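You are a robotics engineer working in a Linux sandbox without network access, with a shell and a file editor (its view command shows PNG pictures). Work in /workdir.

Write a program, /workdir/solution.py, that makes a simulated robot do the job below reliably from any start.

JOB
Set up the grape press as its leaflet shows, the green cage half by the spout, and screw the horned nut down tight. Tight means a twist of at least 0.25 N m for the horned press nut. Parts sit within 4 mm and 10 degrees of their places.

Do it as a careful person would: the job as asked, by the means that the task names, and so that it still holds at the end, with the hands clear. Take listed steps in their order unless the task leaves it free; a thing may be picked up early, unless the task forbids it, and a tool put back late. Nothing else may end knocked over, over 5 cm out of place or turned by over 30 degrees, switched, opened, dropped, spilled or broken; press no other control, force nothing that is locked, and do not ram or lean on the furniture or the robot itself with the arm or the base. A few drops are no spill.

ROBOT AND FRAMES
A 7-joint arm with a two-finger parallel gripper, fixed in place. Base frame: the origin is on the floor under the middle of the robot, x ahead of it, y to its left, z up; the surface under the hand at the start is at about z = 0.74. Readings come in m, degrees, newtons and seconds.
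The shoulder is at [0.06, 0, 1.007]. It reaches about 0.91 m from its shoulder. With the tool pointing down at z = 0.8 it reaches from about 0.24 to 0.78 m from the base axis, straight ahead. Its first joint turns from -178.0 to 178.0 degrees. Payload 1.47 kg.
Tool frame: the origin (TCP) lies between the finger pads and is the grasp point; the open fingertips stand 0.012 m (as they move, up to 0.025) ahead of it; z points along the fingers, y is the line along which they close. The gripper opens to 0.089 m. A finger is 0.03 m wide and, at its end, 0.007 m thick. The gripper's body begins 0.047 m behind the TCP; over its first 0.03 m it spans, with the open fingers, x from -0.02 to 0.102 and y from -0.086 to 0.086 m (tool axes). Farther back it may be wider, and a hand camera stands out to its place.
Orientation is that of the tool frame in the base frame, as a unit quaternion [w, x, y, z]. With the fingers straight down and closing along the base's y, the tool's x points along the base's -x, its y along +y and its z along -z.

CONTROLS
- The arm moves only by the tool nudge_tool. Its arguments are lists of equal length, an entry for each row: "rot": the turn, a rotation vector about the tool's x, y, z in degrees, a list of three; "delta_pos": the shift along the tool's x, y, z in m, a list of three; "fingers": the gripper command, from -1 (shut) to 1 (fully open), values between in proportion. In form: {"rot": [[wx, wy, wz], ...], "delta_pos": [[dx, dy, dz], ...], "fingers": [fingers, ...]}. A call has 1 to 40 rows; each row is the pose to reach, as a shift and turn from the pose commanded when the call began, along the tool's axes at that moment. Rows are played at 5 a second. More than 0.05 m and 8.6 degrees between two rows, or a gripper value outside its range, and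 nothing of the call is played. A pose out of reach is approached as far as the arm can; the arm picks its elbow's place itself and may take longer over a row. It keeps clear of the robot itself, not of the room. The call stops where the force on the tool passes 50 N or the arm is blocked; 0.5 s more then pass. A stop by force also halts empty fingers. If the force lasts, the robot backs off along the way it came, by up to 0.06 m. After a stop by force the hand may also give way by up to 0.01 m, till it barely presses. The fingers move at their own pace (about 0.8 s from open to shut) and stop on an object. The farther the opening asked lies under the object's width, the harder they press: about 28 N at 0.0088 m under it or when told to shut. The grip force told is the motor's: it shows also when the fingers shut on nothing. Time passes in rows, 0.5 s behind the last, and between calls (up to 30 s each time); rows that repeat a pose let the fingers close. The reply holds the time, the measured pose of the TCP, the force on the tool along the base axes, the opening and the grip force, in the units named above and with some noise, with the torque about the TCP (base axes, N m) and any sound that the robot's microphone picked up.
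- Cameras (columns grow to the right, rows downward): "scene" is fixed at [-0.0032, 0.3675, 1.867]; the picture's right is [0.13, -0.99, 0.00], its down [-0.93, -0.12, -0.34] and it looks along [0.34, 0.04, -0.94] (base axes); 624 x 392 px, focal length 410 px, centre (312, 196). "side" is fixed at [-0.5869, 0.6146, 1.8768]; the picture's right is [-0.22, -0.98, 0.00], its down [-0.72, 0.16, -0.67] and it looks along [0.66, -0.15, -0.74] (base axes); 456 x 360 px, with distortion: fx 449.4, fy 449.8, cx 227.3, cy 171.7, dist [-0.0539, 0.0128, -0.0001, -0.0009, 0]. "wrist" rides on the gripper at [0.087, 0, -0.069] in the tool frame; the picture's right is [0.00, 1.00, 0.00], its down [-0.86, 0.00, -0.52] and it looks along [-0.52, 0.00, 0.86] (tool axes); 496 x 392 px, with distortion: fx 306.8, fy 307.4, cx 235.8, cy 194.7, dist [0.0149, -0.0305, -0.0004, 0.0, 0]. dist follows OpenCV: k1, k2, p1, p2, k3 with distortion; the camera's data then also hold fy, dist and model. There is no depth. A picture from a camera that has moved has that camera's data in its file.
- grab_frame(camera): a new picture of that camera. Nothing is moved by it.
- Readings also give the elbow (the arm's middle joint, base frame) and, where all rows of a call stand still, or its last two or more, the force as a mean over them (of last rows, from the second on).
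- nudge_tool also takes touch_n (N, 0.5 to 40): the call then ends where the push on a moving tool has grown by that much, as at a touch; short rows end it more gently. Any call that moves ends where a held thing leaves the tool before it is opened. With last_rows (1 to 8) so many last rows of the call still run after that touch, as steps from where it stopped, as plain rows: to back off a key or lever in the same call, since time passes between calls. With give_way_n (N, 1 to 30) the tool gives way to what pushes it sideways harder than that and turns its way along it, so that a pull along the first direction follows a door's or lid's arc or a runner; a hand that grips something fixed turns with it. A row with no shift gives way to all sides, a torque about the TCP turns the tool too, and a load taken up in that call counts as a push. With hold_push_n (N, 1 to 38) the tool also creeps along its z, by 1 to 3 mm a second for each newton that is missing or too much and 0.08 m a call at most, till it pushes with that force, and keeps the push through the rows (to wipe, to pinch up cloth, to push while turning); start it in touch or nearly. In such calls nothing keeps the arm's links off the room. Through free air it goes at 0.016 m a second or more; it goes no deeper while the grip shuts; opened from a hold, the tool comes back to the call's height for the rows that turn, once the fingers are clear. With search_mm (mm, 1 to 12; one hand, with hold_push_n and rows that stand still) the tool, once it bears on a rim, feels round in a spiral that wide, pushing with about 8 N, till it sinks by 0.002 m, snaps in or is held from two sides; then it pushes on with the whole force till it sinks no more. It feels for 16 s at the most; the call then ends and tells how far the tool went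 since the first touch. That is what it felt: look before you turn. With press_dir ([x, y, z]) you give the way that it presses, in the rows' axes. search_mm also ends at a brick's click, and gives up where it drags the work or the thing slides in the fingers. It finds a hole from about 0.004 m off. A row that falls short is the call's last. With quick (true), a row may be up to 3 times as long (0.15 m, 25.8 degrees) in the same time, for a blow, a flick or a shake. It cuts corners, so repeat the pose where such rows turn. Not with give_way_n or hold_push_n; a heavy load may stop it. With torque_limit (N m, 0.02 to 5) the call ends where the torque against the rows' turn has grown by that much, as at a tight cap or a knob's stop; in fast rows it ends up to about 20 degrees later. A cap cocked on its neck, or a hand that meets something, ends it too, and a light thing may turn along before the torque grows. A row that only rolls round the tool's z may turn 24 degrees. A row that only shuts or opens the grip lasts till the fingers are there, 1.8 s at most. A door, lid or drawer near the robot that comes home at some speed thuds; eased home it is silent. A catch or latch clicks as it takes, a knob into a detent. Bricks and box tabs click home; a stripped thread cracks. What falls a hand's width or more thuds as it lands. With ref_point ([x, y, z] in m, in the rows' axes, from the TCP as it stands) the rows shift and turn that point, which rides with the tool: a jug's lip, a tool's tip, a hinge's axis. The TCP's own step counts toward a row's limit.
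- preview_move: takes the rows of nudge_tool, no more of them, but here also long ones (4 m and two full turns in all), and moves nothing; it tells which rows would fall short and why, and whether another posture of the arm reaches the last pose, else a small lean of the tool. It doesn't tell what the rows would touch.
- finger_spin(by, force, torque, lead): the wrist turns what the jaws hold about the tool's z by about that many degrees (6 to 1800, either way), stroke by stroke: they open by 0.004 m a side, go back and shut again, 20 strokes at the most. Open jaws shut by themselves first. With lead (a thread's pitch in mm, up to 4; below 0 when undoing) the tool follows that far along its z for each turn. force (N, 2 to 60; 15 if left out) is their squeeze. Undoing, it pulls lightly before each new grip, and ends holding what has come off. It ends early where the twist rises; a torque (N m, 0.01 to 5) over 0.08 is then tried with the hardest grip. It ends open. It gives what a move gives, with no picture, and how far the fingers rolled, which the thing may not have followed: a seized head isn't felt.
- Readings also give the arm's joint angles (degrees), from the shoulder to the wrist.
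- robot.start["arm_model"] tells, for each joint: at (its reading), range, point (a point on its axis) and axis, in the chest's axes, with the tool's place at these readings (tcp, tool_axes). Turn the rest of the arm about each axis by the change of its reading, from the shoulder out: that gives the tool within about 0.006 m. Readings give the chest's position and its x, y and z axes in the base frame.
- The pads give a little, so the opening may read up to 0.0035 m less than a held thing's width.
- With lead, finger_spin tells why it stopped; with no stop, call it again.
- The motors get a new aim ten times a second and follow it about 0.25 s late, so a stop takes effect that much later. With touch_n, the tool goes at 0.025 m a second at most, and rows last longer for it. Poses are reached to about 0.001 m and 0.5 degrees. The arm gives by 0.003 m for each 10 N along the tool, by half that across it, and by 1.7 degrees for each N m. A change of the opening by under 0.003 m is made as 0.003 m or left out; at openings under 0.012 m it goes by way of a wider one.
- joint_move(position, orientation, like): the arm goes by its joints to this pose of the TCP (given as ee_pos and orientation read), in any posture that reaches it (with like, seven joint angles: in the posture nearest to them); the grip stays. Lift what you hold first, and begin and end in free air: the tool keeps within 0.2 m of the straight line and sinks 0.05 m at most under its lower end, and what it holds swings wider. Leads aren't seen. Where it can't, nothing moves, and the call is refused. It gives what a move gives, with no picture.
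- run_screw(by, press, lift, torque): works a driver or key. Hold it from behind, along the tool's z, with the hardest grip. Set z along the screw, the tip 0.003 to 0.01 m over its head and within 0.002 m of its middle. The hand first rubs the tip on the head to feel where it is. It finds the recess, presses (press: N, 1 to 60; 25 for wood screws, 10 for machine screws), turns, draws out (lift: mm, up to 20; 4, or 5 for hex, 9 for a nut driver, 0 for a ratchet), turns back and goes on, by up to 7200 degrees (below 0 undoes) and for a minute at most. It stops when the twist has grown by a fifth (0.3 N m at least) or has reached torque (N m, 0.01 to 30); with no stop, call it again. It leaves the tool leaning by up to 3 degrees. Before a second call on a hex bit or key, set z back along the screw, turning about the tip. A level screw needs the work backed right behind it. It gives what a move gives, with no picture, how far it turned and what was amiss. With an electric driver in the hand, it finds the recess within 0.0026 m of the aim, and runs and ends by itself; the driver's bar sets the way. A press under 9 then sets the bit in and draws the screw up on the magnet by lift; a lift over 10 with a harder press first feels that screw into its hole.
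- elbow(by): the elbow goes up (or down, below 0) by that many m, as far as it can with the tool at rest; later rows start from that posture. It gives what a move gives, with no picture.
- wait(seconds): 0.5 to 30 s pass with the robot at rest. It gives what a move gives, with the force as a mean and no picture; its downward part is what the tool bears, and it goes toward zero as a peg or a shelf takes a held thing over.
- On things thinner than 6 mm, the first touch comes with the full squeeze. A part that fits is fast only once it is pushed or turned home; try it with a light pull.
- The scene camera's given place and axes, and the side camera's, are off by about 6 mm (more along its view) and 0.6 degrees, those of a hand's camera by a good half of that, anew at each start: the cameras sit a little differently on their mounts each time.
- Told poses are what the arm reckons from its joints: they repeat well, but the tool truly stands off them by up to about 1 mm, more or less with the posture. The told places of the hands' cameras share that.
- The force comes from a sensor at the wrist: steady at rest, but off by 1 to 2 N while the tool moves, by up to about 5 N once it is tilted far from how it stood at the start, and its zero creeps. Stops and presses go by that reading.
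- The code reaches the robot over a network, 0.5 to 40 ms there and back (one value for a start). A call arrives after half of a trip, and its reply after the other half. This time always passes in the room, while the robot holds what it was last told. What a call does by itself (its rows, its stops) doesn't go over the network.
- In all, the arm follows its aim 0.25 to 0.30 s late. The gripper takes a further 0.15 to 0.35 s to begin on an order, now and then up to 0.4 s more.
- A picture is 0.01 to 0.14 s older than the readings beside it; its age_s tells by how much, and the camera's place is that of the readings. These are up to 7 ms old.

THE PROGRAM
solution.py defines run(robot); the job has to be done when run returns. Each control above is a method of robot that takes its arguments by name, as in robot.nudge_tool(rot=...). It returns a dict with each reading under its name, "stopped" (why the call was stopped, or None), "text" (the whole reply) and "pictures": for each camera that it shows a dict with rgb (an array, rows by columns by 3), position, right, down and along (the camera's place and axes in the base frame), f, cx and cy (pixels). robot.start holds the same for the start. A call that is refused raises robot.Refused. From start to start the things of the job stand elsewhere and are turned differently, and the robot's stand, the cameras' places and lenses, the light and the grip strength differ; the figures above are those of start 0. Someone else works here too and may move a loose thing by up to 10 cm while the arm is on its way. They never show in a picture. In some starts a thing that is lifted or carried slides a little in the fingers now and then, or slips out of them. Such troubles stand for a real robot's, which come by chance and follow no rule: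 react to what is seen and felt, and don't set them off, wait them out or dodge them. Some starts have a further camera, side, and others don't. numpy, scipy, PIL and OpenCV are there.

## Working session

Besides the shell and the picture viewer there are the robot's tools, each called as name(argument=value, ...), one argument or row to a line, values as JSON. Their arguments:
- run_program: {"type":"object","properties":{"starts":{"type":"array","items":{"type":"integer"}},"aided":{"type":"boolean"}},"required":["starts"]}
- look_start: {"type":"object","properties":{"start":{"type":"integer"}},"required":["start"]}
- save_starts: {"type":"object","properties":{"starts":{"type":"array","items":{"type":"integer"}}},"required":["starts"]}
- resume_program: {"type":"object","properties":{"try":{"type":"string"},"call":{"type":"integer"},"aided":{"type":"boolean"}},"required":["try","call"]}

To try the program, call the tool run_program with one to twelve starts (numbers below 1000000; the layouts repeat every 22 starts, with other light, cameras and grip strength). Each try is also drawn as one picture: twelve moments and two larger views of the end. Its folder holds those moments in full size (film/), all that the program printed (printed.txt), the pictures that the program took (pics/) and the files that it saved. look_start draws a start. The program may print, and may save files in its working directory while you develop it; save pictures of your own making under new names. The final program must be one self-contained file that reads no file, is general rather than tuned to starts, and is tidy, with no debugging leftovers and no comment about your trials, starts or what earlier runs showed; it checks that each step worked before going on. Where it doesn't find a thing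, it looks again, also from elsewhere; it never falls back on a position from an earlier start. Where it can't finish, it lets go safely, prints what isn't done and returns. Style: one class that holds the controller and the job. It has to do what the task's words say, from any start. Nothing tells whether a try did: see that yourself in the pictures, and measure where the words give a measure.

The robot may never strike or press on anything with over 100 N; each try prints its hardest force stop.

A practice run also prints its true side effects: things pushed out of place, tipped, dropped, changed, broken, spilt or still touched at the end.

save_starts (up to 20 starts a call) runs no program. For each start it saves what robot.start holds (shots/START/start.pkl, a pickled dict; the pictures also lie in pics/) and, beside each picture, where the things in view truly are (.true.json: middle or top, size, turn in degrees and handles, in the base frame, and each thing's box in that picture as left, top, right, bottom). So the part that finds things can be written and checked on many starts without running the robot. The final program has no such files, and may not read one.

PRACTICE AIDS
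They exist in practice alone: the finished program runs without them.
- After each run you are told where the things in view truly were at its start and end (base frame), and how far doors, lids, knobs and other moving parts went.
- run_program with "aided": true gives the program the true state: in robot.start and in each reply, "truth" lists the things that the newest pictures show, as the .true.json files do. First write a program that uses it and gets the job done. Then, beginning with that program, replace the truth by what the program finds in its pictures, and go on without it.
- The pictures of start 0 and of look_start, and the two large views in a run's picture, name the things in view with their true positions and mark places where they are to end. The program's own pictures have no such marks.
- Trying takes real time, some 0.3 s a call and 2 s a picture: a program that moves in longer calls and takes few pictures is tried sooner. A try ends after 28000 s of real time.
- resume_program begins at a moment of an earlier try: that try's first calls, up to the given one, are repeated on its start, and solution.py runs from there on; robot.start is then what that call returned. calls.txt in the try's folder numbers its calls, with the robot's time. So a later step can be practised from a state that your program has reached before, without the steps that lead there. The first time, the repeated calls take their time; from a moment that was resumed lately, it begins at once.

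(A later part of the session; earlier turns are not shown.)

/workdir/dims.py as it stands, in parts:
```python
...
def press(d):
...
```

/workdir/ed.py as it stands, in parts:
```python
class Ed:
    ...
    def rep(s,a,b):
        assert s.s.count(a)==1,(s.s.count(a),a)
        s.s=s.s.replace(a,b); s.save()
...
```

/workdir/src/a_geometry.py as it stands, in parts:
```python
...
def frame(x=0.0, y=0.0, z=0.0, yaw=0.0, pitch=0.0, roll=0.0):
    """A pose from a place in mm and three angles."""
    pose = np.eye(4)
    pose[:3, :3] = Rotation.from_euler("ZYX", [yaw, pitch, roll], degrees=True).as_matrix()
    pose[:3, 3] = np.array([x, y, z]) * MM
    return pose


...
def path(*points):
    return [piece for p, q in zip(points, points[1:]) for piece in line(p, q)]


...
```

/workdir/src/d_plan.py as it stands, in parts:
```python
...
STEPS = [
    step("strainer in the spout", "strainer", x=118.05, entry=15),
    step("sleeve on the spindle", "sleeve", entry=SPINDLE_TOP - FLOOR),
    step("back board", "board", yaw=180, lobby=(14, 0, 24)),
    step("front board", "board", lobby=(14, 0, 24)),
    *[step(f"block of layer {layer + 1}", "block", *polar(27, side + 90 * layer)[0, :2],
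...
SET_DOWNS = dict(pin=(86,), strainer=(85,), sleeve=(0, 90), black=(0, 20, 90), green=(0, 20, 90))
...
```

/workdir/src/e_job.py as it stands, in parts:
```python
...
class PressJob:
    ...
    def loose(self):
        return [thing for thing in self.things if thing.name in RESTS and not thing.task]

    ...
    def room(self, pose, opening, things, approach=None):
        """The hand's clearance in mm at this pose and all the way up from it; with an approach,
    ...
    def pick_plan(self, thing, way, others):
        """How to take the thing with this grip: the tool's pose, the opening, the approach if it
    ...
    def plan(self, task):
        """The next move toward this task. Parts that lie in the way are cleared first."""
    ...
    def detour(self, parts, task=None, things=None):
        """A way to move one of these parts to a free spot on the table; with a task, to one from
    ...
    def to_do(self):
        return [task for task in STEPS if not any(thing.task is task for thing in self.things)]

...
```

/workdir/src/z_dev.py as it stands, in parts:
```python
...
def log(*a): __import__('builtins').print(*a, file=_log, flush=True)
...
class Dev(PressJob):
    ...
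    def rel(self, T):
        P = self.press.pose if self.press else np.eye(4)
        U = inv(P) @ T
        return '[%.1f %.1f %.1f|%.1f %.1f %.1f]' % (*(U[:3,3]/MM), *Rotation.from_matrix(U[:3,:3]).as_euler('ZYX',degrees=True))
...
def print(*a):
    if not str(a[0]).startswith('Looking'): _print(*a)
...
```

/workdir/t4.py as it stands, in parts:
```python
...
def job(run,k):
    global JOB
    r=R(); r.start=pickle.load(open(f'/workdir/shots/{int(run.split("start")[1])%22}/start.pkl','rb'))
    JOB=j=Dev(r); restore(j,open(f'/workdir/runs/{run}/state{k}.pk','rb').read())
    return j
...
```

```bash
cd /workdir; cat src/z_dev.py build.py t19.py t4.py pb.py sm.py
```

```text
# ======== development wrapper (not part of the final program) ========
import pickle, time, os, traceback, warnings
warnings.simplefilter('ignore')
np.set_printoptions(suppress=True, linewidth=200, precision=2)
_log = open('log.txt', 'w')
def log(*a): __import__('builtins').print(*a, file=_log, flush=True)
_fit_edges = fit_edges
BEFORE = []; COUNT = Counter(); ERRORS = []; FITS = []; VERBOSE = False
def fit_edges(sights, poses, spread, reaches=(6, 4, 3, 2, 2)):
    f = _fit_edges(sights, poses, spread, reaches)
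    FITS.append((sights, poses(f.x), f))
    return f
def _name(model):
    return next((k for k, v in SHAPES.items() if v is model), '?')
def _draw(view, items, f=2):
    im = (255 * (view.raw[..., ::-1] / 255.) ** 0.75).astype(np.uint8)
    im = cv2.resize(im, None, fx=f, fy=f, interpolation=cv2.INTER_CUBIC)
    for s, T, o in items:
        e = visible_edges(view, s, T, o)
        if not len(e): continue
        uv, n, off, w = search_edges(view, e, T, 2)
        for p, a, b in zip(uv, off, w):
            cv2.circle(im, tuple(int(round(c * 16)) for c in (p + .5) * f - .5), 14, (0, 255, 0) if abs(a) < 0.9 and b > 0.4 else (255, 0, 255), -1, cv2.LINE_AA, 4)
    return im
_make_view = make_view
def make_view(picture, tcp=None, opening=None):
    v = _make_view(picture, tcp, opening); v.raw = picture['rgb']; v.picture = dict(picture); return v

class Dev(PressJob):
    moments = []; n_calls = 0; n_pic = 0; last_view = None
    def rel(self, T):
        P = self.press.pose if self.press else np.eye(4)
        U = inv(P) @ T
        return '[%.1f %.1f %.1f|%.1f %.1f %.1f]' % (*(U[:3,3]/MM), *Rotation.from_matrix(U[:3,:3]).as_euler('ZYX',degrees=True))
    def call(self, control, **a):
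        w0 = self.width
        self.n_calls += 1
        s = super().call(control, **a)
        self.n_calls -= s == 'refused'
        r = self.reading
        if control == 'wait': self.moments = self.moments[-20:] + [r['moment'][2]]
        opt = {k: v for k, v in a.items() if k not in ('rot', 'delta_pos', 'fingers', 'position', 'orientation', 'like', 'seconds')}
        if (control != 'wait' and (self.fingers < OPEN or control != 'joint_move') and (VERBOSE or norm(r['contact_force']) > 3.5 or abs(self.width - w0) > 1 and self.fingers == 0)) or s:
            log(f"  {self.n_calls} {control[:5]}{len(a.get('rot',[]))} t{r['time_s']} {self.rel(self.tool)} F{r['contact_force']} w{self.width:.1f}", *[f'{k}={v}' for k, v in opt.items()], ('STOP ' + s[:60]) if s else '')
        return s
    def flush(self):
        v = self.last_view
        if v is not None:
            items = [(m, T, c, f.mean) for sights, poses, f in FITS[-30:] for (w, m, c), T in zip(sights, poses) if w is v]
            items = [a[:3] for a in items if not any(b[0] is a[0] and b[3] > a[3] and norm(b[1][:3,3] - a[1][:3,3]) < .012 for b in items)]
            cv2.imwrite(f'p{self.n_pic:03d}.jpg', _draw(v, items), [1, 88])
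        FITS.clear()
    def snap(self):
        self.flush()
        v = super().snap(); self.n_calls += 1; self.n_pic += 1; self.last_view = v
        state = dict(v.picture, tcp=self.reading['ee_pos'], q=self.reading['orientation'], width=self.reading['gripper_width'], mount=self.mount,
                     things=[(t.name, t.pose) for t in self.things], held=self.held and (self.held.name, self.held.in_hand, self.held.way.pads))
        pickle.dump(state, open(f'p{self.n_pic:03d}.pkl', 'wb'))
        log(f'  pic {self.n_pic}')
        return v
    def mark(self, name, a):
        k = len(STEPS) if name == 'screw_down' else next((k for k, t in enumerate(STEPS) if a and t is a[0]), 'r')
        if k != 'r' and k >= LAST: raise KeyboardInterrupt
        log(f'=== step {k} after call {self.n_calls}')
        for tag in ([k] if not os.path.exists(f'state{k}.pk') else []) + [f'c{self.n_calls}']:
            pickle.dump(dict(self.state(), upset=k == 'r'), open(f'state{tag}.pk', 'wb'))
    def state(self):
        return dict(fingers=self.fingers, mount=self.mount, table=self.table, press=self.press, things=self.things, held=self.held, aim=self.aim, area=self.area, tight=self.tight, slots=self.slots, focus=self.focus, n_calls=self.n_calls, n_pic=self.n_pic)

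def _wrap(name, quiet=False):
    inner = getattr(PressJob, name)
    def outer(self, *a, **k):
        t = time.process_time(); n = len(FITS)
        if name in ('fit_in', 'screw_down', 'recover'): self.mark(name, a)
        if name == 'recover': BEFORE[:] = [t.pose for t in self.loose()]
        if name == 'fit_in':
            COUNT[id(a[0])] += 1
            if COUNT[id(a[0])] > 8: skip(self, a[0], 'too many tries'); return
        if not quiet: log(f'> {name}', *[getattr(x, 'label', getattr(x, 'name', '')) for x in a])
        try:
            r = inner(self, *a, **k)
        except RuntimeError as e:
            log(f'! {name}: {e}')
            if name == 'fit_in':
                ERRORS.append(str(e))
                if 'dropped' not in str(e) and (ERRORS[-4:] == [str(e)] * 4 or ERRORS[-2:] == [str(e)] * 2 and ('no way' in str(e) or 'not found' in str(e))): skip(self, a[0], e)
            raise
        REPORT.get(name, lambda *x: None)(self, a, r)
        if time.process_time() - t > 3 and name not in ('fit_in',): log(f'  ({name} took {time.process_time()-t:.1f}s cpu)')
        return r
    setattr(Dev, name, outer)
def _fits(n): return ' | '.join(f'{_name(s[0][1])} {f.mean:.2f} n{f.count.sum()} {f.x[:6]}' for s, p, f in FITS[-n:])
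def _things(self):
    for t in self.things: log('   ', t.name, self.rel(t.pose), t.task.label if t.task else '')
REPORT = dict(
    calibrate=lambda s, a, r: log('  press', s.press.pose[:3, 3] / MM, heading(s.press.pose[:, 0]).round(2), 'mount', untwist(inv(CAMERA) @ s.mount), FITS[-1][2].support),
    survey=lambda s, a, r: (_things(s), log('  missing', s.missing())),
    plan=lambda s, a, r: log('  plan', r and f'{r.pick.thing.name} {s.rel(r.pick.thing.pose)} lean {180-tilt(r.pick.pose):.0f} app {r.pick.approach} pads {untwist(r.pick.way.pads)[:3]} {Rotation.from_matrix(r.pick.way.pads[:3,:3]).as_euler("ZYX",degrees=True)[:2]} tcp {untwist(r.pick.way.tool)[2]:.1f} open {r.pick.opening} cost {getattr(r,"cost",-1):.1f} seat {s.rel(r.seat)}'),
    inspect=lambda s, a, r: log('  fits', '[', max(f.mean for _,_,f in FITS[-10:-1]).__round__(2), ']', _fits(1), 'inhand', untwist(inv(inv(s.held.way.tool)@s.held.way.pads)@s.held.in_hand@s.held.way.pads).round(1), '-> held', s.rel(s.held.pose)),
    grasp=lambda s, a, r: log('  grasp', _fits(1)),
    check_seated=lambda s, a, r: log('  to do', len(s.to_do())),
    recover=lambda s, a, r: log('# now', *[f'{t.name}{s.rel(t.pose)}' for t in s.loose() if not any(abs(t.pose - p).max() < .03 and norm((t.pose - p)[:3, 3]) < .006 for p in BEFORE)], 'todo', len(PressJob.to_do(s)), *s.missing()),
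    take_nut=lambda s, a, r: log('  nut', s.rel(next(t for t in s.things if t.name == 'nut').pose), np.array([f.mean for _,_,f in FITS[-7:]])),
    tighten=lambda s, a, r: log('  tighten', r, a[1], s.moments[-14:]),
    turn=lambda s, a, r: a[1] > 2 and log('  turn', round(a[1]), a[2], s.rel(s.tool), s.reading['contact_force'], s.reading['moment'], s.reading['joint angles'][6], r and r[:30]),
    carry=lambda s, a, r: None,
    refit=lambda s, a, r: (len(a[1]) == 1 or getattr(a[0], 'task', None) and r.mean < 0.55) and log('  refit', _fits(1), '->', s.rel(r.pose)),
)
for _n in ('calibrate', 'survey', 'plan', 'grasp', 'lift', 'put', 'release', 'fit_in', 'recover', 'screw_down', 'let_go'): _wrap(_n)
for _n in ('inspect', 'refit', 'carry', 'take_nut', 'turn', 'tighten', 'check_seated'): _wrap(_n, True)
def _glide(self, goals, *a, **k):
    if len(goals) > 1:
        P = np.array([(inv(self.press.pose) @ g @ self.held.in_hand)[:3, 3] / MM for g in goals]) if self.held else np.zeros((1, 3))
        log('  way', len(goals), ' '.join('%d,%d,%d' % tuple(p) for p in P[np.linspace(0, len(P) - 1, 8).astype(int)]))
    return PressJob.glide(self, goals, *a, **k)
Dev.glide = _glide

_hunt = hunt
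def hunt(name, views, things, centre, guesses):
    F = _hunt(name, views, things, centre, guesses); m = SHAPES[name].middle
    if not F: return F
    second = next((f for f in F if norm(apply(f.pose, m) - apply(F[0].pose, m)) > .012), F[-1])
    log(f'  hunt {name} {F[0].proof:.2f} ({F[0].mean:.2f}; next {second.proof:.2f}) at', JOB.rel(F[0].pose), 'pics', JOB.n_pic, 'centre', (apply(inv(JOB.press.pose), centre) / MM)[:2].round())
    FITS.append(([(v, SHAPES[looks(name, F[0].pose)], []) for v in views], [inv(v.pose) @ F[0].pose for v in views], F[0]))
    return F
CHAOS = {}; SALT = None; SKIPPED = set()
def skip(job, task, e):
    k = next(k for k, t in enumerate(STEPS) if t is task)
    print(f'gave up {k}: {e}'); log(f'# GAVE UP {k}'); ERRORS.append('')
    if SALT is None: raise KeyboardInterrupt
    SKIPPED.update({10: (10, 11, 12, 13), 11: (11, 12, 13)}.get(k, (k,)) if k in (0, 1, 10, 11, 12, 13) else [j for j in range(k, 17) if not 10 <= j <= 13])
    for t in job.strays() + [t for t in job.loose() if t.name == task.name and not job.racked(t)]:
        if t.name in KINDS: KINDS[t.name].count -= 1; t.name = 'junk'
    for n in job.missing(): KINDS[n].count -= 1
def to_do(self):
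    todo = [t for t in PressJob.to_do(self) if not any(t is STEPS[k] for k in SKIPPED)]
    if not todo and (SKIPPED or SALT is not None and SALT % 2): raise KeyboardInterrupt
    return todo
Dev.to_do = to_do
_print = print
def print(*a):
    if not str(a[0]).startswith('Looking'): _print(*a)
def _play(self, poses, **o):
    k = next(k for k, t in enumerate(STEPS) if t is self.to_do()[0]) if self.held and self.to_do() else None
    if getattr(self, 'carrying', 0) and CHAOS.get(k) and getattr(self, 'for_real', 1):
        f = CHAOS[k].pop(0) if isinstance(CHAOS[k], list) else CHAOS.pop(k); COUNT[id(STEPS[k])] = 0
        n = min(37, max(1, int(len(poses) * f)))
        keep = self.fingers
        rows = np.array([untwist(inv(self.aim) @ p) for p in poses[:n + 3]])
        f = [-1.0] * n + [float(2 * min(OPEN, self.width + 8) / OPEN - 1)] * 3
        name = self.held.name; self.focus = apply(poses[n - 1] @ self.held.in_hand, self.held.shape.middle)
        log('# DROP', name, JOB.rel(poses[n - 1] @ self.held.in_hand)); self.held = None
        self.call('nudge_tool', rot=rows[:, 3:].tolist(), delta_pos=(rows[:, :3] * MM).tolist(), fingers=f[:len(rows)])
        self.aim = self.tool; self.fingers = min(OPEN, self.width)
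        raise RuntimeError(f'dropped {name}')
    return PressJob.play(self, poses, **o)
Dev.play = _play
_put = Dev.put
def put(self, task, seat):
    self.for_real = any(task is t for t in STEPS)
    return _put(self, task, seat)
Dev.put = put
TRIES = 60
_carry = Dev.carry
def carry(self, goal):
    self.carrying = 1
    try: return _carry(self, goal)
    finally: self.carrying = 0
Dev.carry = carry

def restore(job, blob):
    job.focus = None
    vars(job).update(pickle.loads(blob))
    for t in job.things + [job.held] * bool(job.held):
        if t.name in SHAPES: t.shape = SHAPES[t.name]
        if hasattr(t, 'loose'):
            t.task = None if t.loose or t.name not in RESTS else min((k for k in STEPS if k.name == t.name), key=lambda k: norm((job.press.pose @ k.seat - t.pose)[:3, 3]) + norm(apply(job.press.pose @ k.seat, t.shape.middle) - apply(t.pose, t.shape.middle)))
            del t.loose
        elif t.task: t.task = min((k for k in STEPS if k.name == t.name), key=lambda k: norm(k.seat - t.task.seat))

def run(robot):
    global JOB
    JOB = job = Dev(robot)
    if SALT is not None:
        rng = np.random.default_rng(SALT + int(robot.start['pictures']['wrist']['rgb'].sum()))
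        CHAOS.update({k: rng.uniform(0.05, 0.98) for k in range(17) if rng.random() < (0.3 if 4 <= k <= 9 else 0.6)})
    try:
        if RESUME:
            restore(job, RESUME)
            if job.focus is None: job.focus = job.aim[:3, 3]
            if getattr(job, 'upset', False): job.recover()
            job.work(); job.let_go()
            print('to do', len(job.to_do()), 'tight', job.tight)
        else:
            job.run()
    except KeyboardInterrupt:
        pass
    except RuntimeError as e:
        print('failed:', e)
    finally:
        log('=== step end'); _things(job)
        job.flush()
"""build.py final | dev [last] | resume RUN first [last]"""
import sys,pickle,os
src=''.join(open(f'/workdir/src/{n}.py').read() for n in ('a_geometry','b_vision','c_find','d_plan','e_job'))
mode=sys.argv[1]
if mode!='final':
    a=sys.argv[2:]; blob=None; first=0
    if mode=='resume':
        blob=open(f'/workdir/runs/{a[0]}/state{a[1]}.pk','rb').read(); a=a[2:]
        print('resume at call',pickle.loads(blob)['n_calls'])
    src+=open('/workdir/src/z_dev.py').read()+f'\nRESUME={blob!r}\nFIRST={first}\nLAST={int(a[0]) if a else 99}\n'
    if os.environ.get('CHAOS'): src+='CHAOS='+os.environ['CHAOS']+'\nMISHAPS=len(CHAOS)+5\n'
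    if os.environ.get('SALT'): src+='SALT='+os.environ['SALT']+'\nMISHAPS=40\n'
open('/workdir/solution.py','w').write(src)
compile(src,'solution.py','exec'); print('built',mode,len(src.split('\n')))
exec(open('/workdir/t4.py').read())
def chain(run,k,name,p=None,n=4):
    j=job(run,k); t=max((t for t in j.loose() if t.name==name),key=lambda t:tilt(t.pose))
    if p: t.pose=j.press.pose@frame(*p)
    task=next(s for s in PressJob.to_do(j) if s.name==name)
    print(run,k,name,j.rel(t.pose))
    for _ in range(n):
        try: plan=j.plan(task)
        except RuntimeError: return
        if plan.task is task: return
        th=plan.pick.thing; th.pose=plan.seat
        if 0<tilt(th.pose)<80:
            th.pose=level(th.pose,np.eye(4)); th.pose[2,3]=j.table
if sys.argv[1]=='a': chain('033_start19','c1010','plate'); chain('035_start36','14','plate',(150,-200,20,30,180,0)); chain('035_start36','16','nut',(150,-200,39,30,0,180))
else: chain('033_start17','c791','green',(321,-77,82,161,0,180)); chain('035_start36','11','green',(120,-220,82,11,0,180))
import pickle,sys,os,time
os.chdir('/tmp')
src=''.join(open(f'/workdir/src/{n}.py').read() for n in ('a_geometry','b_vision','c_find','d_plan','e_job','z_dev'))
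exec(src); LAST=99
def log(*a): print(*a)
class R: pass
def job(run,k):
    global JOB
    r=R(); r.start=pickle.load(open(f'/workdir/shots/{int(run.split("start")[1])%22}/start.pkl','rb'))
    JOB=j=Dev(r); restore(j,open(f'/workdir/runs/{run}/state{k}.pk','rb').read())
    return j
def pics(run,a,b):
    V=[]
    for k in range(a,b+1):
        d=pickle.load(open(f'/workdir/runs/{run}/p{k:03d}.pkl','rb')); v=make_view(d,d['tcp'],d['width']/MM); v.pose=v.tool@d['mount']; V.append(v)
    return V
exec(open('/workdir/t4.py').read())
B=[('032_start12','c644','black',(-98,-117,81,89,81,-88)),('032_start13','c290','block',None),('032_start14','c335','board',(-85,52,58,136,60,-13)),('032_start15','c337','board',(-83,56,55,147,55,0)),('032_start15','c527','green',(9.8,-13.8,42,-4.7,.5,-4.1))]
import glob
for i,(run,k,name,p) in enumerate(B):
    if sys.argv[1:] and str(i) not in sys.argv[1:]: continue
    if name=='block': k='c%d'%min(int(f.split('statec')[1][:-3]) for f in glob.glob(f'/workdir/runs/{run}/statec*') if int(f.split('statec')[1][:-3])>285)
    j=job(run,k); t=max((t for t in j.loose() if t.name==name),key=lambda t:tilt(t.pose))
    if p: t.pose=j.press.pose@frame(*p)
    task=next(s for s in PressJob.to_do(j) if s.name==name)
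    picks=[q for q in (j.pick_plan(t,w,j.others(t)) for w in j.grips(name)+j.rough_grips(name)) if q]
    print(i,k,name,j.rel(t.pose),'strays',[s.name for s in j.strays()],'picks',len(picks))
    try: j.plan(task)
    except RuntimeError: pass
"""sm.py RUNNUMBER: compact summary"""
import sys,glob,re
for d in sorted(glob.glob(f'/workdir/runs/{sys.argv[1]}_start*'),key=lambda d:int(d.split('start')[-1])):
    L=open(d+'/log.txt').read().split('\n'); step='-'; out=[]; last=0; err=''; pic=0; at=0; shown=None; catch=0
    def put(s):
        global shown
        if shown!=step: out.append(f'\n  s{step}'); shown=step
        out.append(s)
    for l in L:
        if l.startswith('=== step') and l.split()[2] not in('r','end'): step=l.split()[2]; last=0; at=l.split()[-1]
        if l.startswith('> grasp'): last=0; catch=0
        if l.startswith('  pic'): pic=l.split()[1]
        if re.search('touch_n=[568] STOP',l):
            catch+=1
            if catch in(1,4,10): put(f'catch{catch}')
        m=re.search(r'inhand \[(.*?)\]',l)
        if m:
            v=[float(x) for x in m.group(1).split()]
            n=sum(x*x for x in v[:3])**.5
            if abs(n-last)>3.5 or max(map(abs,v[3:]))>5 and not last: put(f'slide{n:.0f}/{max(map(abs,v[3:])):.0f}')
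            last=n
        if l.startswith('! ') and l.split(': ',1)[1]!=err:
            err=l.split(': ',1)[1]
            if 'dropped' not in err: put(f'@{at} p{pic} '+l[2:80].replace('the ',''))
        if l.startswith('> fit_in'): err=''
        if l.startswith('# '): put(f'@{at} '*('DROP' in l)+re.sub(r'(\d)\.\d\b',r'\1',l[2:150]).replace('-0 ','0 ').replace(' 0 0]',']').replace(' 0 -0]',']')+';')
        if l.startswith('  missing') and '[]' not in l: put(l.strip())
        if l.startswith('  plan') and 'cost -1' in l: put('staged:'+l.split()[1])
    print(d.split('/')[-1],'last step',step,*out)
```

```bash
cd /workdir && cp -r src src_bak5 && cat ed.py && cat > /tmp/e6.py <<'E'
import sys; sys.path.insert(0,'/workdir')
from ed import Ed
e=Ed('e_job')
e.rep('''    def pick_plan(self, thing, way, others):
        """How to take the thing with this grip: the tool's pose, the opening, the approach if it
        is not from straight above, and a cost."""
        pose = thing.pose @ way.tool
        if pose[2, 2] > -0.55 or abs(pose[2, 1]) > 0.7 or self.room(pose, way.width + 5, []) < 0:
            return None
''','''    def pick_plan(self, thing, way, others, straight=False):
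        """How to take the thing with this grip: the tool's pose, the opening, the approach if it
        is not from straight above, and a cost."""
        pose = thing.pose @ way.tool
        if too_flat(pose) or self.room(pose, way.width + 5, []) < 0:
            return None
''')
e.rep('''        for approach in (None, -35 * pose[:3, 2], *(sideways * mm for mm in (20, -20, 40, -40))):
''','''        slanted = [] if straight else [-35 * pose[:3, 2], *(sideways * mm for mm in (20, -20, 40, -40))]
        for approach in (None, *slanted):
''')
e.rep('''                if angle is None or angle > 80 and name in ("black", "green"):
''','''                if angle is None:
''')
e.rep('''                    plans = (self.pick_plan(there, way, others) for way in [pick.way, *onward])
                    good = (plan and plan.approach is None for plan in plans)
                    if next(good) and (not onward or any(good)):
''','''                    plans = (self.pick_plan(there, way, others, True) for way in [pick.way, *onward])
                    if next(plans) and (not onward or any(plans)):
''')
e=Ed('d_plan')
e.rep('black=(0, 20, 90), green=(0, 20, 90))','black=(0, 20), green=(0, 20))')
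e.rep('''def from_above(name, turn, way):''','''def too_flat(pose):
    """Whether a tool pose leans too far to work over the table."""
    return pose[2, 2] > -0.45 or abs(pose[2, 1]) > 0.7


def from_above(name, turn, way):''')
e.rep('''    if pose[2, 2] > -0.55 or abs(pose[2, 1]) > 0.7:
        return False''','''    if too_flat(pose):
        return False''')
E
python3 /tmp/e6.py; (timeout 400 python3 t19.py a > /tmp/a.txt 2>&1 &) ; timeout 400 python3 t19.py b > /tmp/b.txt 2>&1; sleep 20; cut -c1-230 /tmp/a.txt /tmp/b.txt
```

```text
class Ed:
    def __init__(s,n): s.p=f'/workdir/src/{n}.py'; s.s=open(s.p).read()
    def rep(s,a,b):
        assert s.s.count(a)==1,(s.s.count(a),a)
        s.s=s.s.replace(a,b); s.save()
    def fn(s,start,end,new):
        assert s.s.count(start)==1,(s.s.count(start),start)
        a=s.s.index(start); b=s.s.index(end,a+1); s.s=s.s[:a]+new+s.s[b:]; s.save()
    def save(s): open(s.p,'w').write(s.s)
033_start19 c1010 plate [-15.6 -224.9 20.0|-74.0 0.0 180.0]
> plan pressure plate
  plan plate [-15.6 -224.9 20.0|-74.0 0.0 180.0] lean 45 app None pads [0. 0. 5.] [  0. -45.] tcp -14.1 open 62 cost -1.0 seat [120.0 -219.7 40.6|-90.0 -75.0 -0.0]
  (plan took 24.7s cpu)
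> plan pressure plate
  plan plate [120.0 -219.7 0.0|-90.0 0.0 0.0] lean 0 app None pads [0. 0. 5.] [0. 0.] tcp 24.5 open 62 cost 4.2 seat [-0.0 -0.0 122.2|-90.0 0.0 0.0]
035_start36 14 plate [150.0 -200.0 20.0|-150.0 0.0 -180.0]
> plan pressure plate
  plan plate [150.0 -200.0 20.0|-150.0 0.0 -180.0] lean 45 app None pads [0. 0. 5.] [  0. -45.] tcp -14.1 open 62 cost -1.0 seat [159.7 -210.0 40.6|0.0 -75.0 -0.0]
  (plan took 12.0s cpu)
> plan pressure plate
  plan plate [159.7 -210.0 0.0|0.0 0.0 0.0] lean 0 app None pads [0. 0. 5.] [180.   0.] tcp 24.5 open 62 cost 4.1 seat [0.0 -0.0 122.2|90.0 0.0 0.0]
035_start36 16 nut [150.0 -200.0 39.0|30.0 0.0 180.0]
> plan horned nut
  plan nut [150.0 -200.0 39.0|30.0 0.0 180.0] lean 45 app None pads [ 0.  0. 12.] [180. -45.] tcp 2.7 open 52 cost -1.0 seat [131.1 -210.0 44.7|0.0 75.0 0.0]
  (plan took 22.5s cpu)
> plan horned nut
  plan nut [131.1 -210.0 0.0|0.0 0.0 0.0] lean 0 app None pads [ 0.  0. 12.] [0. 0.] tcp 26.7 open 52 cost 2.0 seat [0.0 -0.0 163.0|180.0 0.0 0.0]
```

```bash
cd /workdir && cat > t20.py <<'E'
exec(open('/workdir/t4.py').read())
import cProfile,pstats,signal
j=job('035_start36','11'); t=next(t for t in j.loose() if t.name=='green'); t.pose=j.press.pose@frame(120,-220,82,11,0,180)
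task=PressJob.to_do(j)[0]
def h(*a): raise KeyboardInterrupt
signal.signal(signal.SIGALRM,h); signal.alarm(150)
pr=cProfile.Profile(); pr.enable()
try: j.plan(task)
except (RuntimeError,KeyboardInterrupt) as e: print('err',e)
pr.disable(); pstats.Stats(pr).sort_stats('cumtime').print_stats(16)
E
timeout 300 python3 -u t20.py 2>&1 | cut -c1-150
```

```text
> plan green cage half
  plan green [120.0 -220.0 82.0|11.0 0.0 180.0] lean 0 app None pads [ 77.04 -12.2   20.  ] [-99.  -0.] tcp 6.0 open 27 cost -1.0 seat [56.6 -226.3 82
  (plan took 57.9s cpu)
         9776217 function calls (9776212 primitive calls) in 58.362 seconds

   Ordered by: cumulative time
   List reduced from 237 to 16 due to restriction <16>

   ncalls  tottime  percall  cumtime  percall filename:lineno(function)
        1    0.000    0.000   58.362   58.362 <string>:1925(outer)
        1    0.000    0.000   58.361   58.361 <string>:1459(plan)
        1    0.022    0.022   58.350   58.350 <string>:1501(detour)
    12912   21.358    0.002   54.550    0.004 <string>:310(gap)
    11592    0.075    0.000   50.338    0.004 <string>:1388(pick_plan)
   731416   26.986    0.000   26.986    0.000 {method 'reduce' of 'numpy.ufunc' objects}
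     5672    0.020    0.000    9.335    0.002 <string>:1375(room)
        1    0.000    0.000    6.492    6.492 <string>:1517(<genexpr>)
      155    0.014    0.000    6.491    0.042 <string>:1514(<genexpr>)
    12181    0.057    0.000    6.450    0.001 <string>:957(from_above)
   552728    1.952    0.000    2.017    0.000 <string>:58(apply)
      486    0.008    0.000    1.493    0.003 <string>:368(posture)
      486    0.172    0.000    1.476    0.003 <string>:390(solve_posture)
        1    0.043    0.043    0.981    0.981 <string>:915(rough_grips)
    11590    0.064    0.000    0.896    0.000 <string>:876(grip)
```

```bash
cd /workdir && python3 build.py resume 033_start19 c1010 15
```

```text
resume at call 1010
built resume 2060
```

resume_program(
  try="033_start19",
  call=1010,
)

```text
start 19: the program ran to its end; ended at 2115 s after 57 calls; force stops 0; side effects: none; picture: runs/038_start19/film.png
truly, at the start (base frame, m): black-banded cage half middle [0.223, 0.734, 0.781], turned -36.0 degrees; green-banded cage half middle [0.126, 0.627, 0.781], turned -43.0 degrees; half-moon board middle [0.53, 0.39, 0.756], turned -42.0 degrees; half-moon board middle [0.754, 0.277, 0.756], turned -43.0 degrees; press block middle [0.429, 0.297, 0.752], turned 40.0 degrees; press block middle [0.495, 0.27, 0.752], turned 57.0 degrees; press block middle [0.55, 0.242, 0.752], turned 37.0 degrees; press block middle [0.549, 0.163, 0.752], turned 40.0 degrees; press block middle [0.627, 0.176, 0.752], turned 45.0 degrees; press block middle [0.686, 0.106, 0.752], turned 79.0 degrees; spindle sleeve middle [0.349, 0.233, 0.77], turned -11.0 degrees; red pressure plate middle [0.128, 0.487, 0.75], turned -46.0 degrees; brass thrust ring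 middle [0.22, 0.41, 0.744], turned -49.0 degrees; cage pin middle [0.428, 0.144, 0.779], turned -45.0 degrees; cage pin middle [0.459, 0.114, 0.779], turned -45.0 degrees; brass spout strainer middle [0.495, 0.078, 0.775], turned 45.0 degrees
truly, at the end (base frame, m): black-banded cage half middle [0.401, 0.472, 0.817], turned 135.0 degrees; green-banded cage half middle [0.156, 0.325, 0.785], turned -102.0 degrees; half-moon board middle [0.399, 0.471, 0.793], turned -45.0 degrees; half-moon board middle [0.351, 0.421, 0.793], turned 134.0 degrees; press block middle [0.396, 0.426, 0.802], turned -139.0 degrees; press block middle [0.354, 0.465, 0.802], turned -139.0 degrees; press block middle [0.393, 0.465, 0.826], turned 135.0 degrees; press block middle [0.355, 0.428, 0.826], turned 135.0 degrees; press block middle [0.355, 0.465, 0.85], turned 45.0 degrees; press block middle [0.395, 0.427, 0.85], turned 45.0 degrees; spindle sleeve middle [0.375, 0.446, 0.806], turned -87.0 degrees; red pressure plate middle [0.14, 0.528, 0.75], turned -159.0 degrees; brass thrust ring middle [0.22, 0.411, 0.744], turned -50.0 degrees; cage pin middle [0.428, 0.144, 0.779], turned -45.0 degrees; cage pin middle [0.459, 0.112, 0.778], turned -48.0 degrees; brass spout strainer middle [0.292, 0.363, 0.795], turned -45.0 degrees
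gave up 11: the green cage half was not found
```

```bash
cd /workdir && python3 sm.py 038; python3 sm.py 033 | grep -A12 start19 | cut -c1-400; head -c 1500 runs/038_start19/log.txt; ls runs/033_start19 | grep state | tr '\n' ' '
```

```text
038_start19 last step 11 
  s11 @1010 p0 plan: green cage half was not found missing ['green'] now plate[107 -225 0|156] todo 6 green; @1067 p224 plan: green cage half was not found GAVE UP 11;
033_start19 last step 14 
  s0 @42 DROP strainer [108 273 21|-72]; now strainer[105 272 1|-68 85 -0] todo 17; staged:strainer catch1 @73 p21 grasp: hand did not get to its place (stopped in row 12: force on  now todo 17; staged:strainer catch1 @98 p26 grasp: hand did not get to its place (stopped in row 12: force on  now todo 17; staged:strainer catch1 @123 p31 grasp: hand did not get to its place (stopped in row 12: force
  s1 @242 DROP sleeve [102 83 39|114 -2 5]; now block[68 151 0|168] sleeve[46 121 12|-16 90 0] todo 16; staged:block 
  s3 @412 DROP board [-45 310 59|-130 14 29]; now board[-34 283 22|-148 17 8] todo 14; 
  s4 @477 p99 grasp: fingers closed to 0 mm on block now block[150 66 0|149] todo 13; 
  s10 @685 DROP black [-154 -270 30|28 4 3]; now black[-154 -258 0|25] todo 7; 
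  s11 @749 DROP green [74 -53 96|0]; now green[185 -65 82|-31 90 0] todo 6; staged:green @823 p167 grasp: fingers closed to 0 mm on green now green[189 -54 82|-37 90 0] todo 6; staged:green @849 p172 grasp: green is not where it was now todo 6; staged:green @870 p178 grasp: green does not lie in fingers as it should now green[192 -48 82|-41 90 0] todo 6; staged:green @898 p184 grasp: green does no
  s14 @979 DROP plate [50 -105 119|-90]; now plate[-15 -224 20|-74 0 180] todo 6; staged:plate slide5/0 staged:plate staged:plate staged:plate slide5/0 staged:plate staged:plate staged:plate slide4/0 GAVE UP 14;
=== step 11 after call 1010
> fit_in green cage half
> plan green cage half
! plan: the green cage half was not found
! fit_in: the green cage half was not found
=== step r after call 1010
> recover
> let_go
  pic 207
  pic 208
  pic 209
  pic 210
  hunt green 0.15 (0.27; next 0.11) at [216.3 -122.3 79.1|127.9 10.6 61.0] pics 210 centre [  50. -106.]
  hunt plate 1.30 (0.85; next -0.35) at [107.9 -225.0 0.1|156.0 -0.2 -0.3] pics 210 centre [  50. -106.]
  refit strainer 0.39 n309 [-0.39 -0.09 -0.13  0.72 -0.86  0.56] -> [119.8 -0.9 36.0|-0.2 1.5 0.3]
  hunt strainer 0.11 (0.34; next 0.09) at [149.4 -91.1 6.3|169.0 78.9 8.2] pics 210 centre [ 0. -0.]
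  refit board 0.41 n198 [ 0.12 -0.07  0.02  0.    0.   -0.83] -> [-0.4 -0.8 36.0|179.4 0.0 0.0]
  hunt board 0.17 (0.44; next 0.13) at [-0.6 -1.0 35.2|179.6 -0.4 1.0] pics 210 centre [ 0. -0.]
  refit block 0.52 n132 [-0.18  0.53  0.02  0.    0.   -0.27] -> [-0.7 28.1 50.1|-4.5 0.0 0.0]
  refit block 0.43 n220 [ 0.25 -0.04 -0.07  0.    0.   -0.  ] -> [1.1 -28.4 50.2|-4.0 0.0 0.0]
  hunt block 0.31 (0.46; next 0.25) at [0.4 -28.3 50.9|-3.9 1.9 0.4] pics 210 centre [ 0. -0.]
  to do 6
  (check_seated took 43.3s cpu)
> survey 
  pic 211
  pic 212
  pic 213
  pic 214
  pic 215
  pic 216
  pic 217
  pic 218
  pic 219
  pic 220
  pic 221
  pic 222
  pic 223
  pic 224
  hunt green 0.14 (0.25; next 0.13) at [216.8 -121.0 77.7|127.2 11.4 60.6] pics 224 centre [  50. -106.]
  hunt green 0.03 (0.20; next -0.01) at [254.8 -336.4 81.4|69.5 87.state0.pk state1.pk state10.pk state11.pk state14.pk state2.pk state3.pk state4.pk state5.pk state6.pk state7.pk state8.pk state9.pk statec1010.pk statec1039.pk statec106.pk statec1069.pk statec1098.pk statec1128.pk statec1157.pk statec1186.pk statec1216.pk statec123.pk statec131.pk statec148.pk statec177.pk statec209.pk statec242.pk statec257.pk statec316.pk statec344.pk statec379.pk statec412.pk statec42.pk statec427.pk statec444.pk statec477.pk statec487.pk statec504.pk statec536.pk statec56.pk statec565.pk statec594.pk statec623.pk statec656.pk statec685.pk statec701.pk statec716.pk statec73.pk statec749.pk statec764.pk statec81.pk statec823.pk statec832.pk statec849.pk statec854.pk statec870.pk statec881.pk statec898.pk statec909.pk statec926.pk statec929.pk statec944.pk statec946.pk statec961.pk statec964.pk statec979.pk statec98.pk statec993.pk stater.pk 
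```

```bash
cd /workdir && grep -n "plan plate\|=== step\|hunt plate" runs/033_start19/log.txt | tail -32 | cut -c1-220; sed -n '1005,1012p' runs/033_start19/calls.txt | cut -c1-150; cat mos.py; python3 mos.py /tmp/m.png 2 0.6 038_start19/207 038_start19/208 038_start19/209 038_start19/210
```

```text
721:=== step r after call 854
738:=== step 11 after call 870
750:=== step r after call 881
767:=== step 11 after call 898
779:=== step r after call 909
797:=== step 11 after call 926
809:=== step r after call 929
825:=== step 11 after call 944
837:=== step r after call 946
850:=== step 11 after call 961
862:=== step r after call 964
877:=== step 11 after call 979
879:=== step 14 after call 979
882:  plan plate [145.7 -204.0 0.0|-91.3 0.0 0.0] lean 0 app None pads [0. 0. 5.] [0. 0.] tcp 24.5 open 62 cost 4.2 seat [-0.0 -0.0 122.2|-90.0 0.0 0.0]
898:=== step r after call 993
905:  hunt plate 1.15 (0.80; next 0.24) at [-15.4 -224.9 20.4|-74.0 0.4 178.9] pics 206 centre [  50. -106.]
916:=== step 14 after call 1010
919:  plan plate [-15.6 -224.9 20.0|-74.0 0.0 180.0] lean 0 app None pads [0. 0. 5.] [180.   0.] tcp -7.0 open 62 cost -1.0 seat [120.0 -210.0 20.0|150.9 0.0 180.0]
940:=== step 14 after call 1039
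943:  plan plate [120.0 -209.7 20.0|151.1 0.0 180.0] lean 0 app None pads [0. 0. 5.] [0. 0.] tcp -7.0 open 62 cost -1.0 seat [120.0 -210.0 20.0|16.0 0.0 180.0]
965:=== step 14 after call 1069
968:  plan plate [119.5 -210.0 20.0|16.0 0.0 180.0] lean 0 app None pads [0. 0. 5.] [180.   0.] tcp -7.0 open 62 cost -1.0 seat [120.0 -210.0 20.0|-89.1 0.0 180.0]
988:=== step 14 after call 1098
991:  plan plate [120.2 -210.3 20.0|-89.3 0.0 180.0] lean 0 app None pads [0. 0. 5.] [180.   0.] tcp -7.0 open 62 cost -1.0 seat [120.0 -210.0 20.0|135.6 0.0 180.0]
1011:=== step 14 after call 1128
1014:  plan plate [119.5 -209.6 20.0|135.5 0.0 180.0] lean 0 app None pads [-32.   0.   5.] [180.   0.] tcp -7.0 open 62 cost -1.0 seat [120.0 -210.0 20.0|0.4 0.0 180.0]
1033:=== step 14 after call 1157
1036:  plan plate [119.8 -209.8 20.0|0.6 0.0 180.0] lean 0 app None pads [0. 0. 5.] [180.   0.] tcp -7.0 open 62 cost -1.0 seat [120.0 -210.0 20.0|-74.4 0.0 180.0]
1055:=== step 14 after call 1186
1058:  plan plate [119.8 -209.7 20.0|-74.4 0.0 180.0] lean 0 app None pads [0. 0. 5.] [180.   0.] tcp -7.0 open 62 cost -1.0 seat [120.0 -210.0 20.0|150.6 0.0 180.0]
1077:=== step 14 after call 1216
1079:=== step end
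1005 2104.9 s joint_move
1006 2106.0 s wait
1007 2106.0 s grab_frame
1008 2108.3 s joint_move
1009 2109.3 s wait
1010 2109.4 s grab_frame
1011 2142.1 s joint_move
1012 2147.7 s nudge_tool
"""mos.py out cols scale file..."""
import sys,cv2,numpy as np
out,cols,sc=sys.argv[1],int(sys.argv[2]),float(sys.argv[3])
ims=[]
for f in sys.argv[4:]:
    box=None
    if ':' in f: f,b=f.split(':'); box=[int(x) for x in b.split(',')]
    r,p=f.split('/'); im=cv2.imread(f'/workdir/runs/{r}/p{int(p):03d}.jpg')
    if box: im=im[box[1]:box[3],box[0]:box[2]]
    im=cv2.resize(im,None,fx=sc,fy=sc,interpolation=cv2.INTER_AREA); cv2.putText(im,f,(4,14),0,0.45,(0,255,255),1); ims.append(im)
while len(ims)%cols: ims.append(ims[0]*0)
cv2.imwrite(out,np.vstack([np.hstack(ims[k:k+cols]) for k in range(0,len(ims),cols)]))
```

```bash
cd /workdir && python3 - <<'E'
from ed import Ed
e=Ed('z_dev')
e.rep('''TRIES = 60
''','''TRIES = 60
FLIP = {}
_plan = Dev.plan
def plan(self, task):
    k = next(k for k, t in enumerate(STEPS) if t is task)
    if k in FLIP:
        old = SET_DOWNS.get(task.name); SET_DOWNS[task.name] = (FLIP.pop(k),)
        p = self.detour([t for t in self.loose() if t.name == task.name][:1])
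        SET_DOWNS.pop(task.name)
        if old: SET_DOWNS[task.name] = old
        log('# FLIP', self.rel(p.seat))
        return p
    return _plan(self, task)
Dev.plan = plan
''')
s=open('build.py').read()
s=s.replace("    if os.environ.get('SALT')","    if os.environ.get('FLIP'): src+='FLIP='+os.environ['FLIP']+'\\n'\n    if os.environ.get('SALT')")
open('build.py','w').write(s)
E
FLIP="{14:105,16:105}" python3 build.py resume 035_start36 14
```

```text
resume at call 478
built resume 2074
```

resume_program(
  try="035_start36",
  call=478,
)

```text
start 36: the program ran to its end; ended at 1641 s after 383 calls; force stops 0; side effects: none; picture: runs/039_start36/film.png
truly, at the start (base frame, m): black-banded cage half middle [0.324, 0.65, 0.781], turned -26.0 degrees; green-banded cage half middle [0.144, 0.569, 0.781], turned -44.0 degrees; half-moon board middle [0.536, 0.42, 0.756], turned -31.0 degrees; half-moon board middle [0.728, 0.208, 0.756], turned -39.0 degrees; press block middle [0.42, 0.298, 0.752], turned 55.0 degrees; press block middle [0.49, 0.259, 0.752], turned 36.0 degrees; press block middle [0.522, 0.204, 0.752], turned 52.0 degrees; press block middle [0.555, 0.165, 0.752], turned 52.0 degrees; press block middle [0.617, 0.292, 0.752], turned 36.0 degrees; press block middle [0.631, 0.1, 0.752], turned 32.0 degrees; spindle sleeve middle [0.316, 0.205, 0.77], turned -13.0 degrees; red pressure plate middle [0.091, 0.451, 0.75], turned -44.0 degrees; brass thrust ring middle [0.223, 0.421, 0.744], turned -15.0 degrees; cage pin middle [0.428, 0.144, 0.779], turned -45.0 degrees; cage pin middle [0.459, 0.114, 0.779], turned -45.0 degrees; brass spout strainer middle [0.495, 0.078, 0.775], turned 45.0 degrees
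truly, at the end (base frame, m): black-banded cage half middle [0.401, 0.471, 0.817], turned 135.0 degrees; green-banded cage half middle [0.349, 0.42, 0.817], turned -45.0 degrees; half-moon board middle [0.399, 0.47, 0.792], turned -45.0 degrees; half-moon board middle [0.351, 0.42, 0.792], turned 135.0 degrees; press block middle [0.397, 0.426, 0.802], turned -139.0 degrees; press block middle [0.394, 0.465, 0.826], turned 136.0 degrees; press block middle [0.353, 0.464, 0.802], turned -139.0 degrees; press block middle [0.357, 0.465, 0.85], turned 46.0 degrees; press block middle [0.358, 0.424, 0.826], turned 135.0 degrees; press block middle [0.396, 0.427, 0.85], turned 46.0 degrees; red pressure plate middle [0.375, 0.445, 0.872], turned 136.0 degrees; brass thrust ring middle [0.375, 0.445, 0.886], turned -105.0 degrees; cage pin middle [0.443, 0.377, 0.833], turned -180.0 degrees; cage pin middle [0.307, 0.514, 0.833], turned 45.0 degrees; brass spout strainer middle [0.29, 0.362, 0.795], turned -45.0 degrees; horned press nut middle [0.375, 0.445, 0.91], turned -4.0 degrees
to do 0 tight True
```

```bash
cd /workdir && python3 sm.py 039; grep -n "plan \|hunt\|^!" runs/039_start36/log.txt | cut -c1-200
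```

```text
039_start36 last step 17 
  s14 FLIP [150 -210 0|136]; 
  s16 FLIP [161 -270 61|180 75 180]; @571 p109 fit_in: nut did not stay as it was put now nut[80 -288 0|155] todo 1;
23:> plan pressure plate
24:  plan plate [150.3 -210.4 0.0|136.7 0.0 0.0] lean 0 app None pads [0. 0. 5.] [180.   0.] tcp 24.5 open 62 cost 4.1 seat [0.0 -0.0 122.2|90.0 0.0 0.0]
44:> plan thrust ring
45:  plan ring [124.5 -90.0 0.0|135.0 0.0 0.0] lean 0 app None pads [0. 0. 5.] [150.   0.] tcp 25.9 open 50 cost 4.0 seat [0.0 -0.0 142.2|45.0 0.0 0.0]
46:  (plan took 7.9s cpu)
85:! fit_in: the nut did not stay as it was put
93:  hunt nut 1.04 (0.73; next -0.19) at [80.3 -288.5 -0.4|155.9 -0.1 0.2] pics 113 centre [ 180. -270.]
113:> plan horned nut
114:  plan nut [80.4 -288.4 0.0|155.9 0.0 0.0] lean 0 app None pads [ 0.  0. 12.] [0. 0.] tcp 26.7 open 52 cost 2.0 seat [0.0 -0.0 163.0|180.0 0.0 0.0]
```

```bash
cd /workdir && python3 - <<'E'
from ed import Ed
e=Ed('z_dev')
e.rep('''        p = self.detour([t for t in self.loose() if t.name == task.name][:1])
''','''        keep = too_flat; globals()['too_flat'] = lambda pose: pose[2, 2] > -0.2 or abs(pose[2, 1]) > 0.7
        p = self.detour([t for t in self.loose() if t.name == task.name][:1])
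        globals()['too_flat'] = keep
''')
E
cat > t21.py <<'E'
exec(open('/workdir/t4.py').read())
j=job('035_start36','14'); FLIP[14]=102; j.plan(STEPS[14])
E
python3 t21.py; FLIP="{14:102}" python3 build.py resume 035_start36 14 15
```

```text
# FLIP [140.2 -210.0 43.0|180.0 78.0 180.0]
resume at call 478
built resume 2076
```

resume_program(
  try="035_start36",
  call=478,
)

```text
start 36: the program ran to its end; ended at 1184 s after 123 calls; force stops 0; side effects: none; picture: runs/040_start36/film.png
truly, at the start (base frame, m): black-banded cage half middle [0.324, 0.65, 0.781], turned -26.0 degrees; green-banded cage half middle [0.144, 0.569, 0.781], turned -44.0 degrees; half-moon board middle [0.536, 0.42, 0.756], turned -31.0 degrees; half-moon board middle [0.728, 0.208, 0.756], turned -39.0 degrees; press block middle [0.42, 0.298, 0.752], turned 55.0 degrees; press block middle [0.49, 0.259, 0.752], turned 36.0 degrees; press block middle [0.522, 0.204, 0.752], turned 52.0 degrees; press block middle [0.555, 0.165, 0.752], turned 52.0 degrees; press block middle [0.617, 0.292, 0.752], turned 36.0 degrees; press block middle [0.631, 0.1, 0.752], turned 32.0 degrees; spindle sleeve middle [0.316, 0.205, 0.77], turned -13.0 degrees; red pressure plate middle [0.091, 0.451, 0.75], turned -44.0 degrees; brass thrust ring middle [0.223, 0.421, 0.744], turned -15.0 degrees; cage pin middle [0.428, 0.144, 0.779], turned -45.0 degrees; cage pin middle [0.459, 0.114, 0.779], turned -45.0 degrees; brass spout strainer middle [0.495, 0.078, 0.775], turned 45.0 degrees
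truly, at the end (base frame, m): black-banded cage half middle [0.401, 0.471, 0.817], turned 135.0 degrees; green-banded cage half middle [0.349, 0.42, 0.817], turned -45.0 degrees; half-moon board middle [0.399, 0.47, 0.792], turned -46.0 degrees; half-moon board middle [0.351, 0.42, 0.792], turned 135.0 degrees; press block middle [0.396, 0.426, 0.802], turned -139.0 degrees; press block middle [0.394, 0.466, 0.826], turned 135.0 degrees; press block middle [0.353, 0.465, 0.802], turned -139.0 degrees; press block middle [0.357, 0.466, 0.85], turned 45.0 degrees; press block middle [0.357, 0.425, 0.826], turned 135.0 degrees; press block middle [0.395, 0.428, 0.85], turned 45.0 degrees; red pressure plate middle [0.375, 0.446, 0.872], turned -45.0 degrees; brass thrust ring middle [0.223, 0.421, 0.744], turned -15.0 degrees; cage pin middle [0.443, 0.377, 0.833], turned -180.0 degrees; cage pin middle [0.307, 0.514, 0.833], turned 45.0 degrees; brass spout strainer middle [0.29, 0.362, 0.795], turned -45.0 degrees; horned press nut middle [-0.004, 0.551, 0.759], turned -44.0 degrees
```

```bash
cd /workdir && python3 sm.py 040; grep -n "plan \|hunt\|^!" runs/040_start36/log.txt | cut -c1-200
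```

```text
040_start36 last step 14 
  s14 FLIP [140 -210 43|180 78 180]; @478 p94 fit_in: plate did not stay as it was put now plate[180 -210 19|180 0 179] todo 3; staged:plate @524 p103 fit_in: plate did not stay as it was put now plate[182 -210 0|-179] todo 3;
23:! fit_in: the plate did not stay as it was put
31:  hunt plate 1.27 (0.83; next 0.38) at [180.4 -210.0 19.7|180.0 -0.1 179.9] pics 98 centre [ 150. -209.]
45:> plan pressure plate
46:  plan plate [180.4 -210.0 19.7|180.0 -0.1 179.9] lean 60 app None pads [32.  0.  5.] [180.  60.] tcp -10.5 open 62 cost -1.0 seat [159.1 -210.0 38.1|-0.0 -65.0 0.0]
47:  (plan took 28.2s cpu)
66:! fit_in: the plate did not stay as it was put
74:  hunt plate 1.31 (0.87; next -0.23) at [182.5 -210.3 -0.4|-179.5 -0.2 -0.0] pics 107 centre [ 149. -210.]
88:> plan pressure plate
89:  plan plate [182.5 -210.3 0.0|-179.5 0.0 0.0] lean 0 app None pads [0. 0. 5.] [180.   0.] tcp 24.5 open 62 cost 4.1 seat [0.0 -0.0 122.2|90.0 0.0 0.0]
```

```bash
cd /workdir && cp -r src src_bak6 && python3 build.py dev
```

```text
built dev 2075
```

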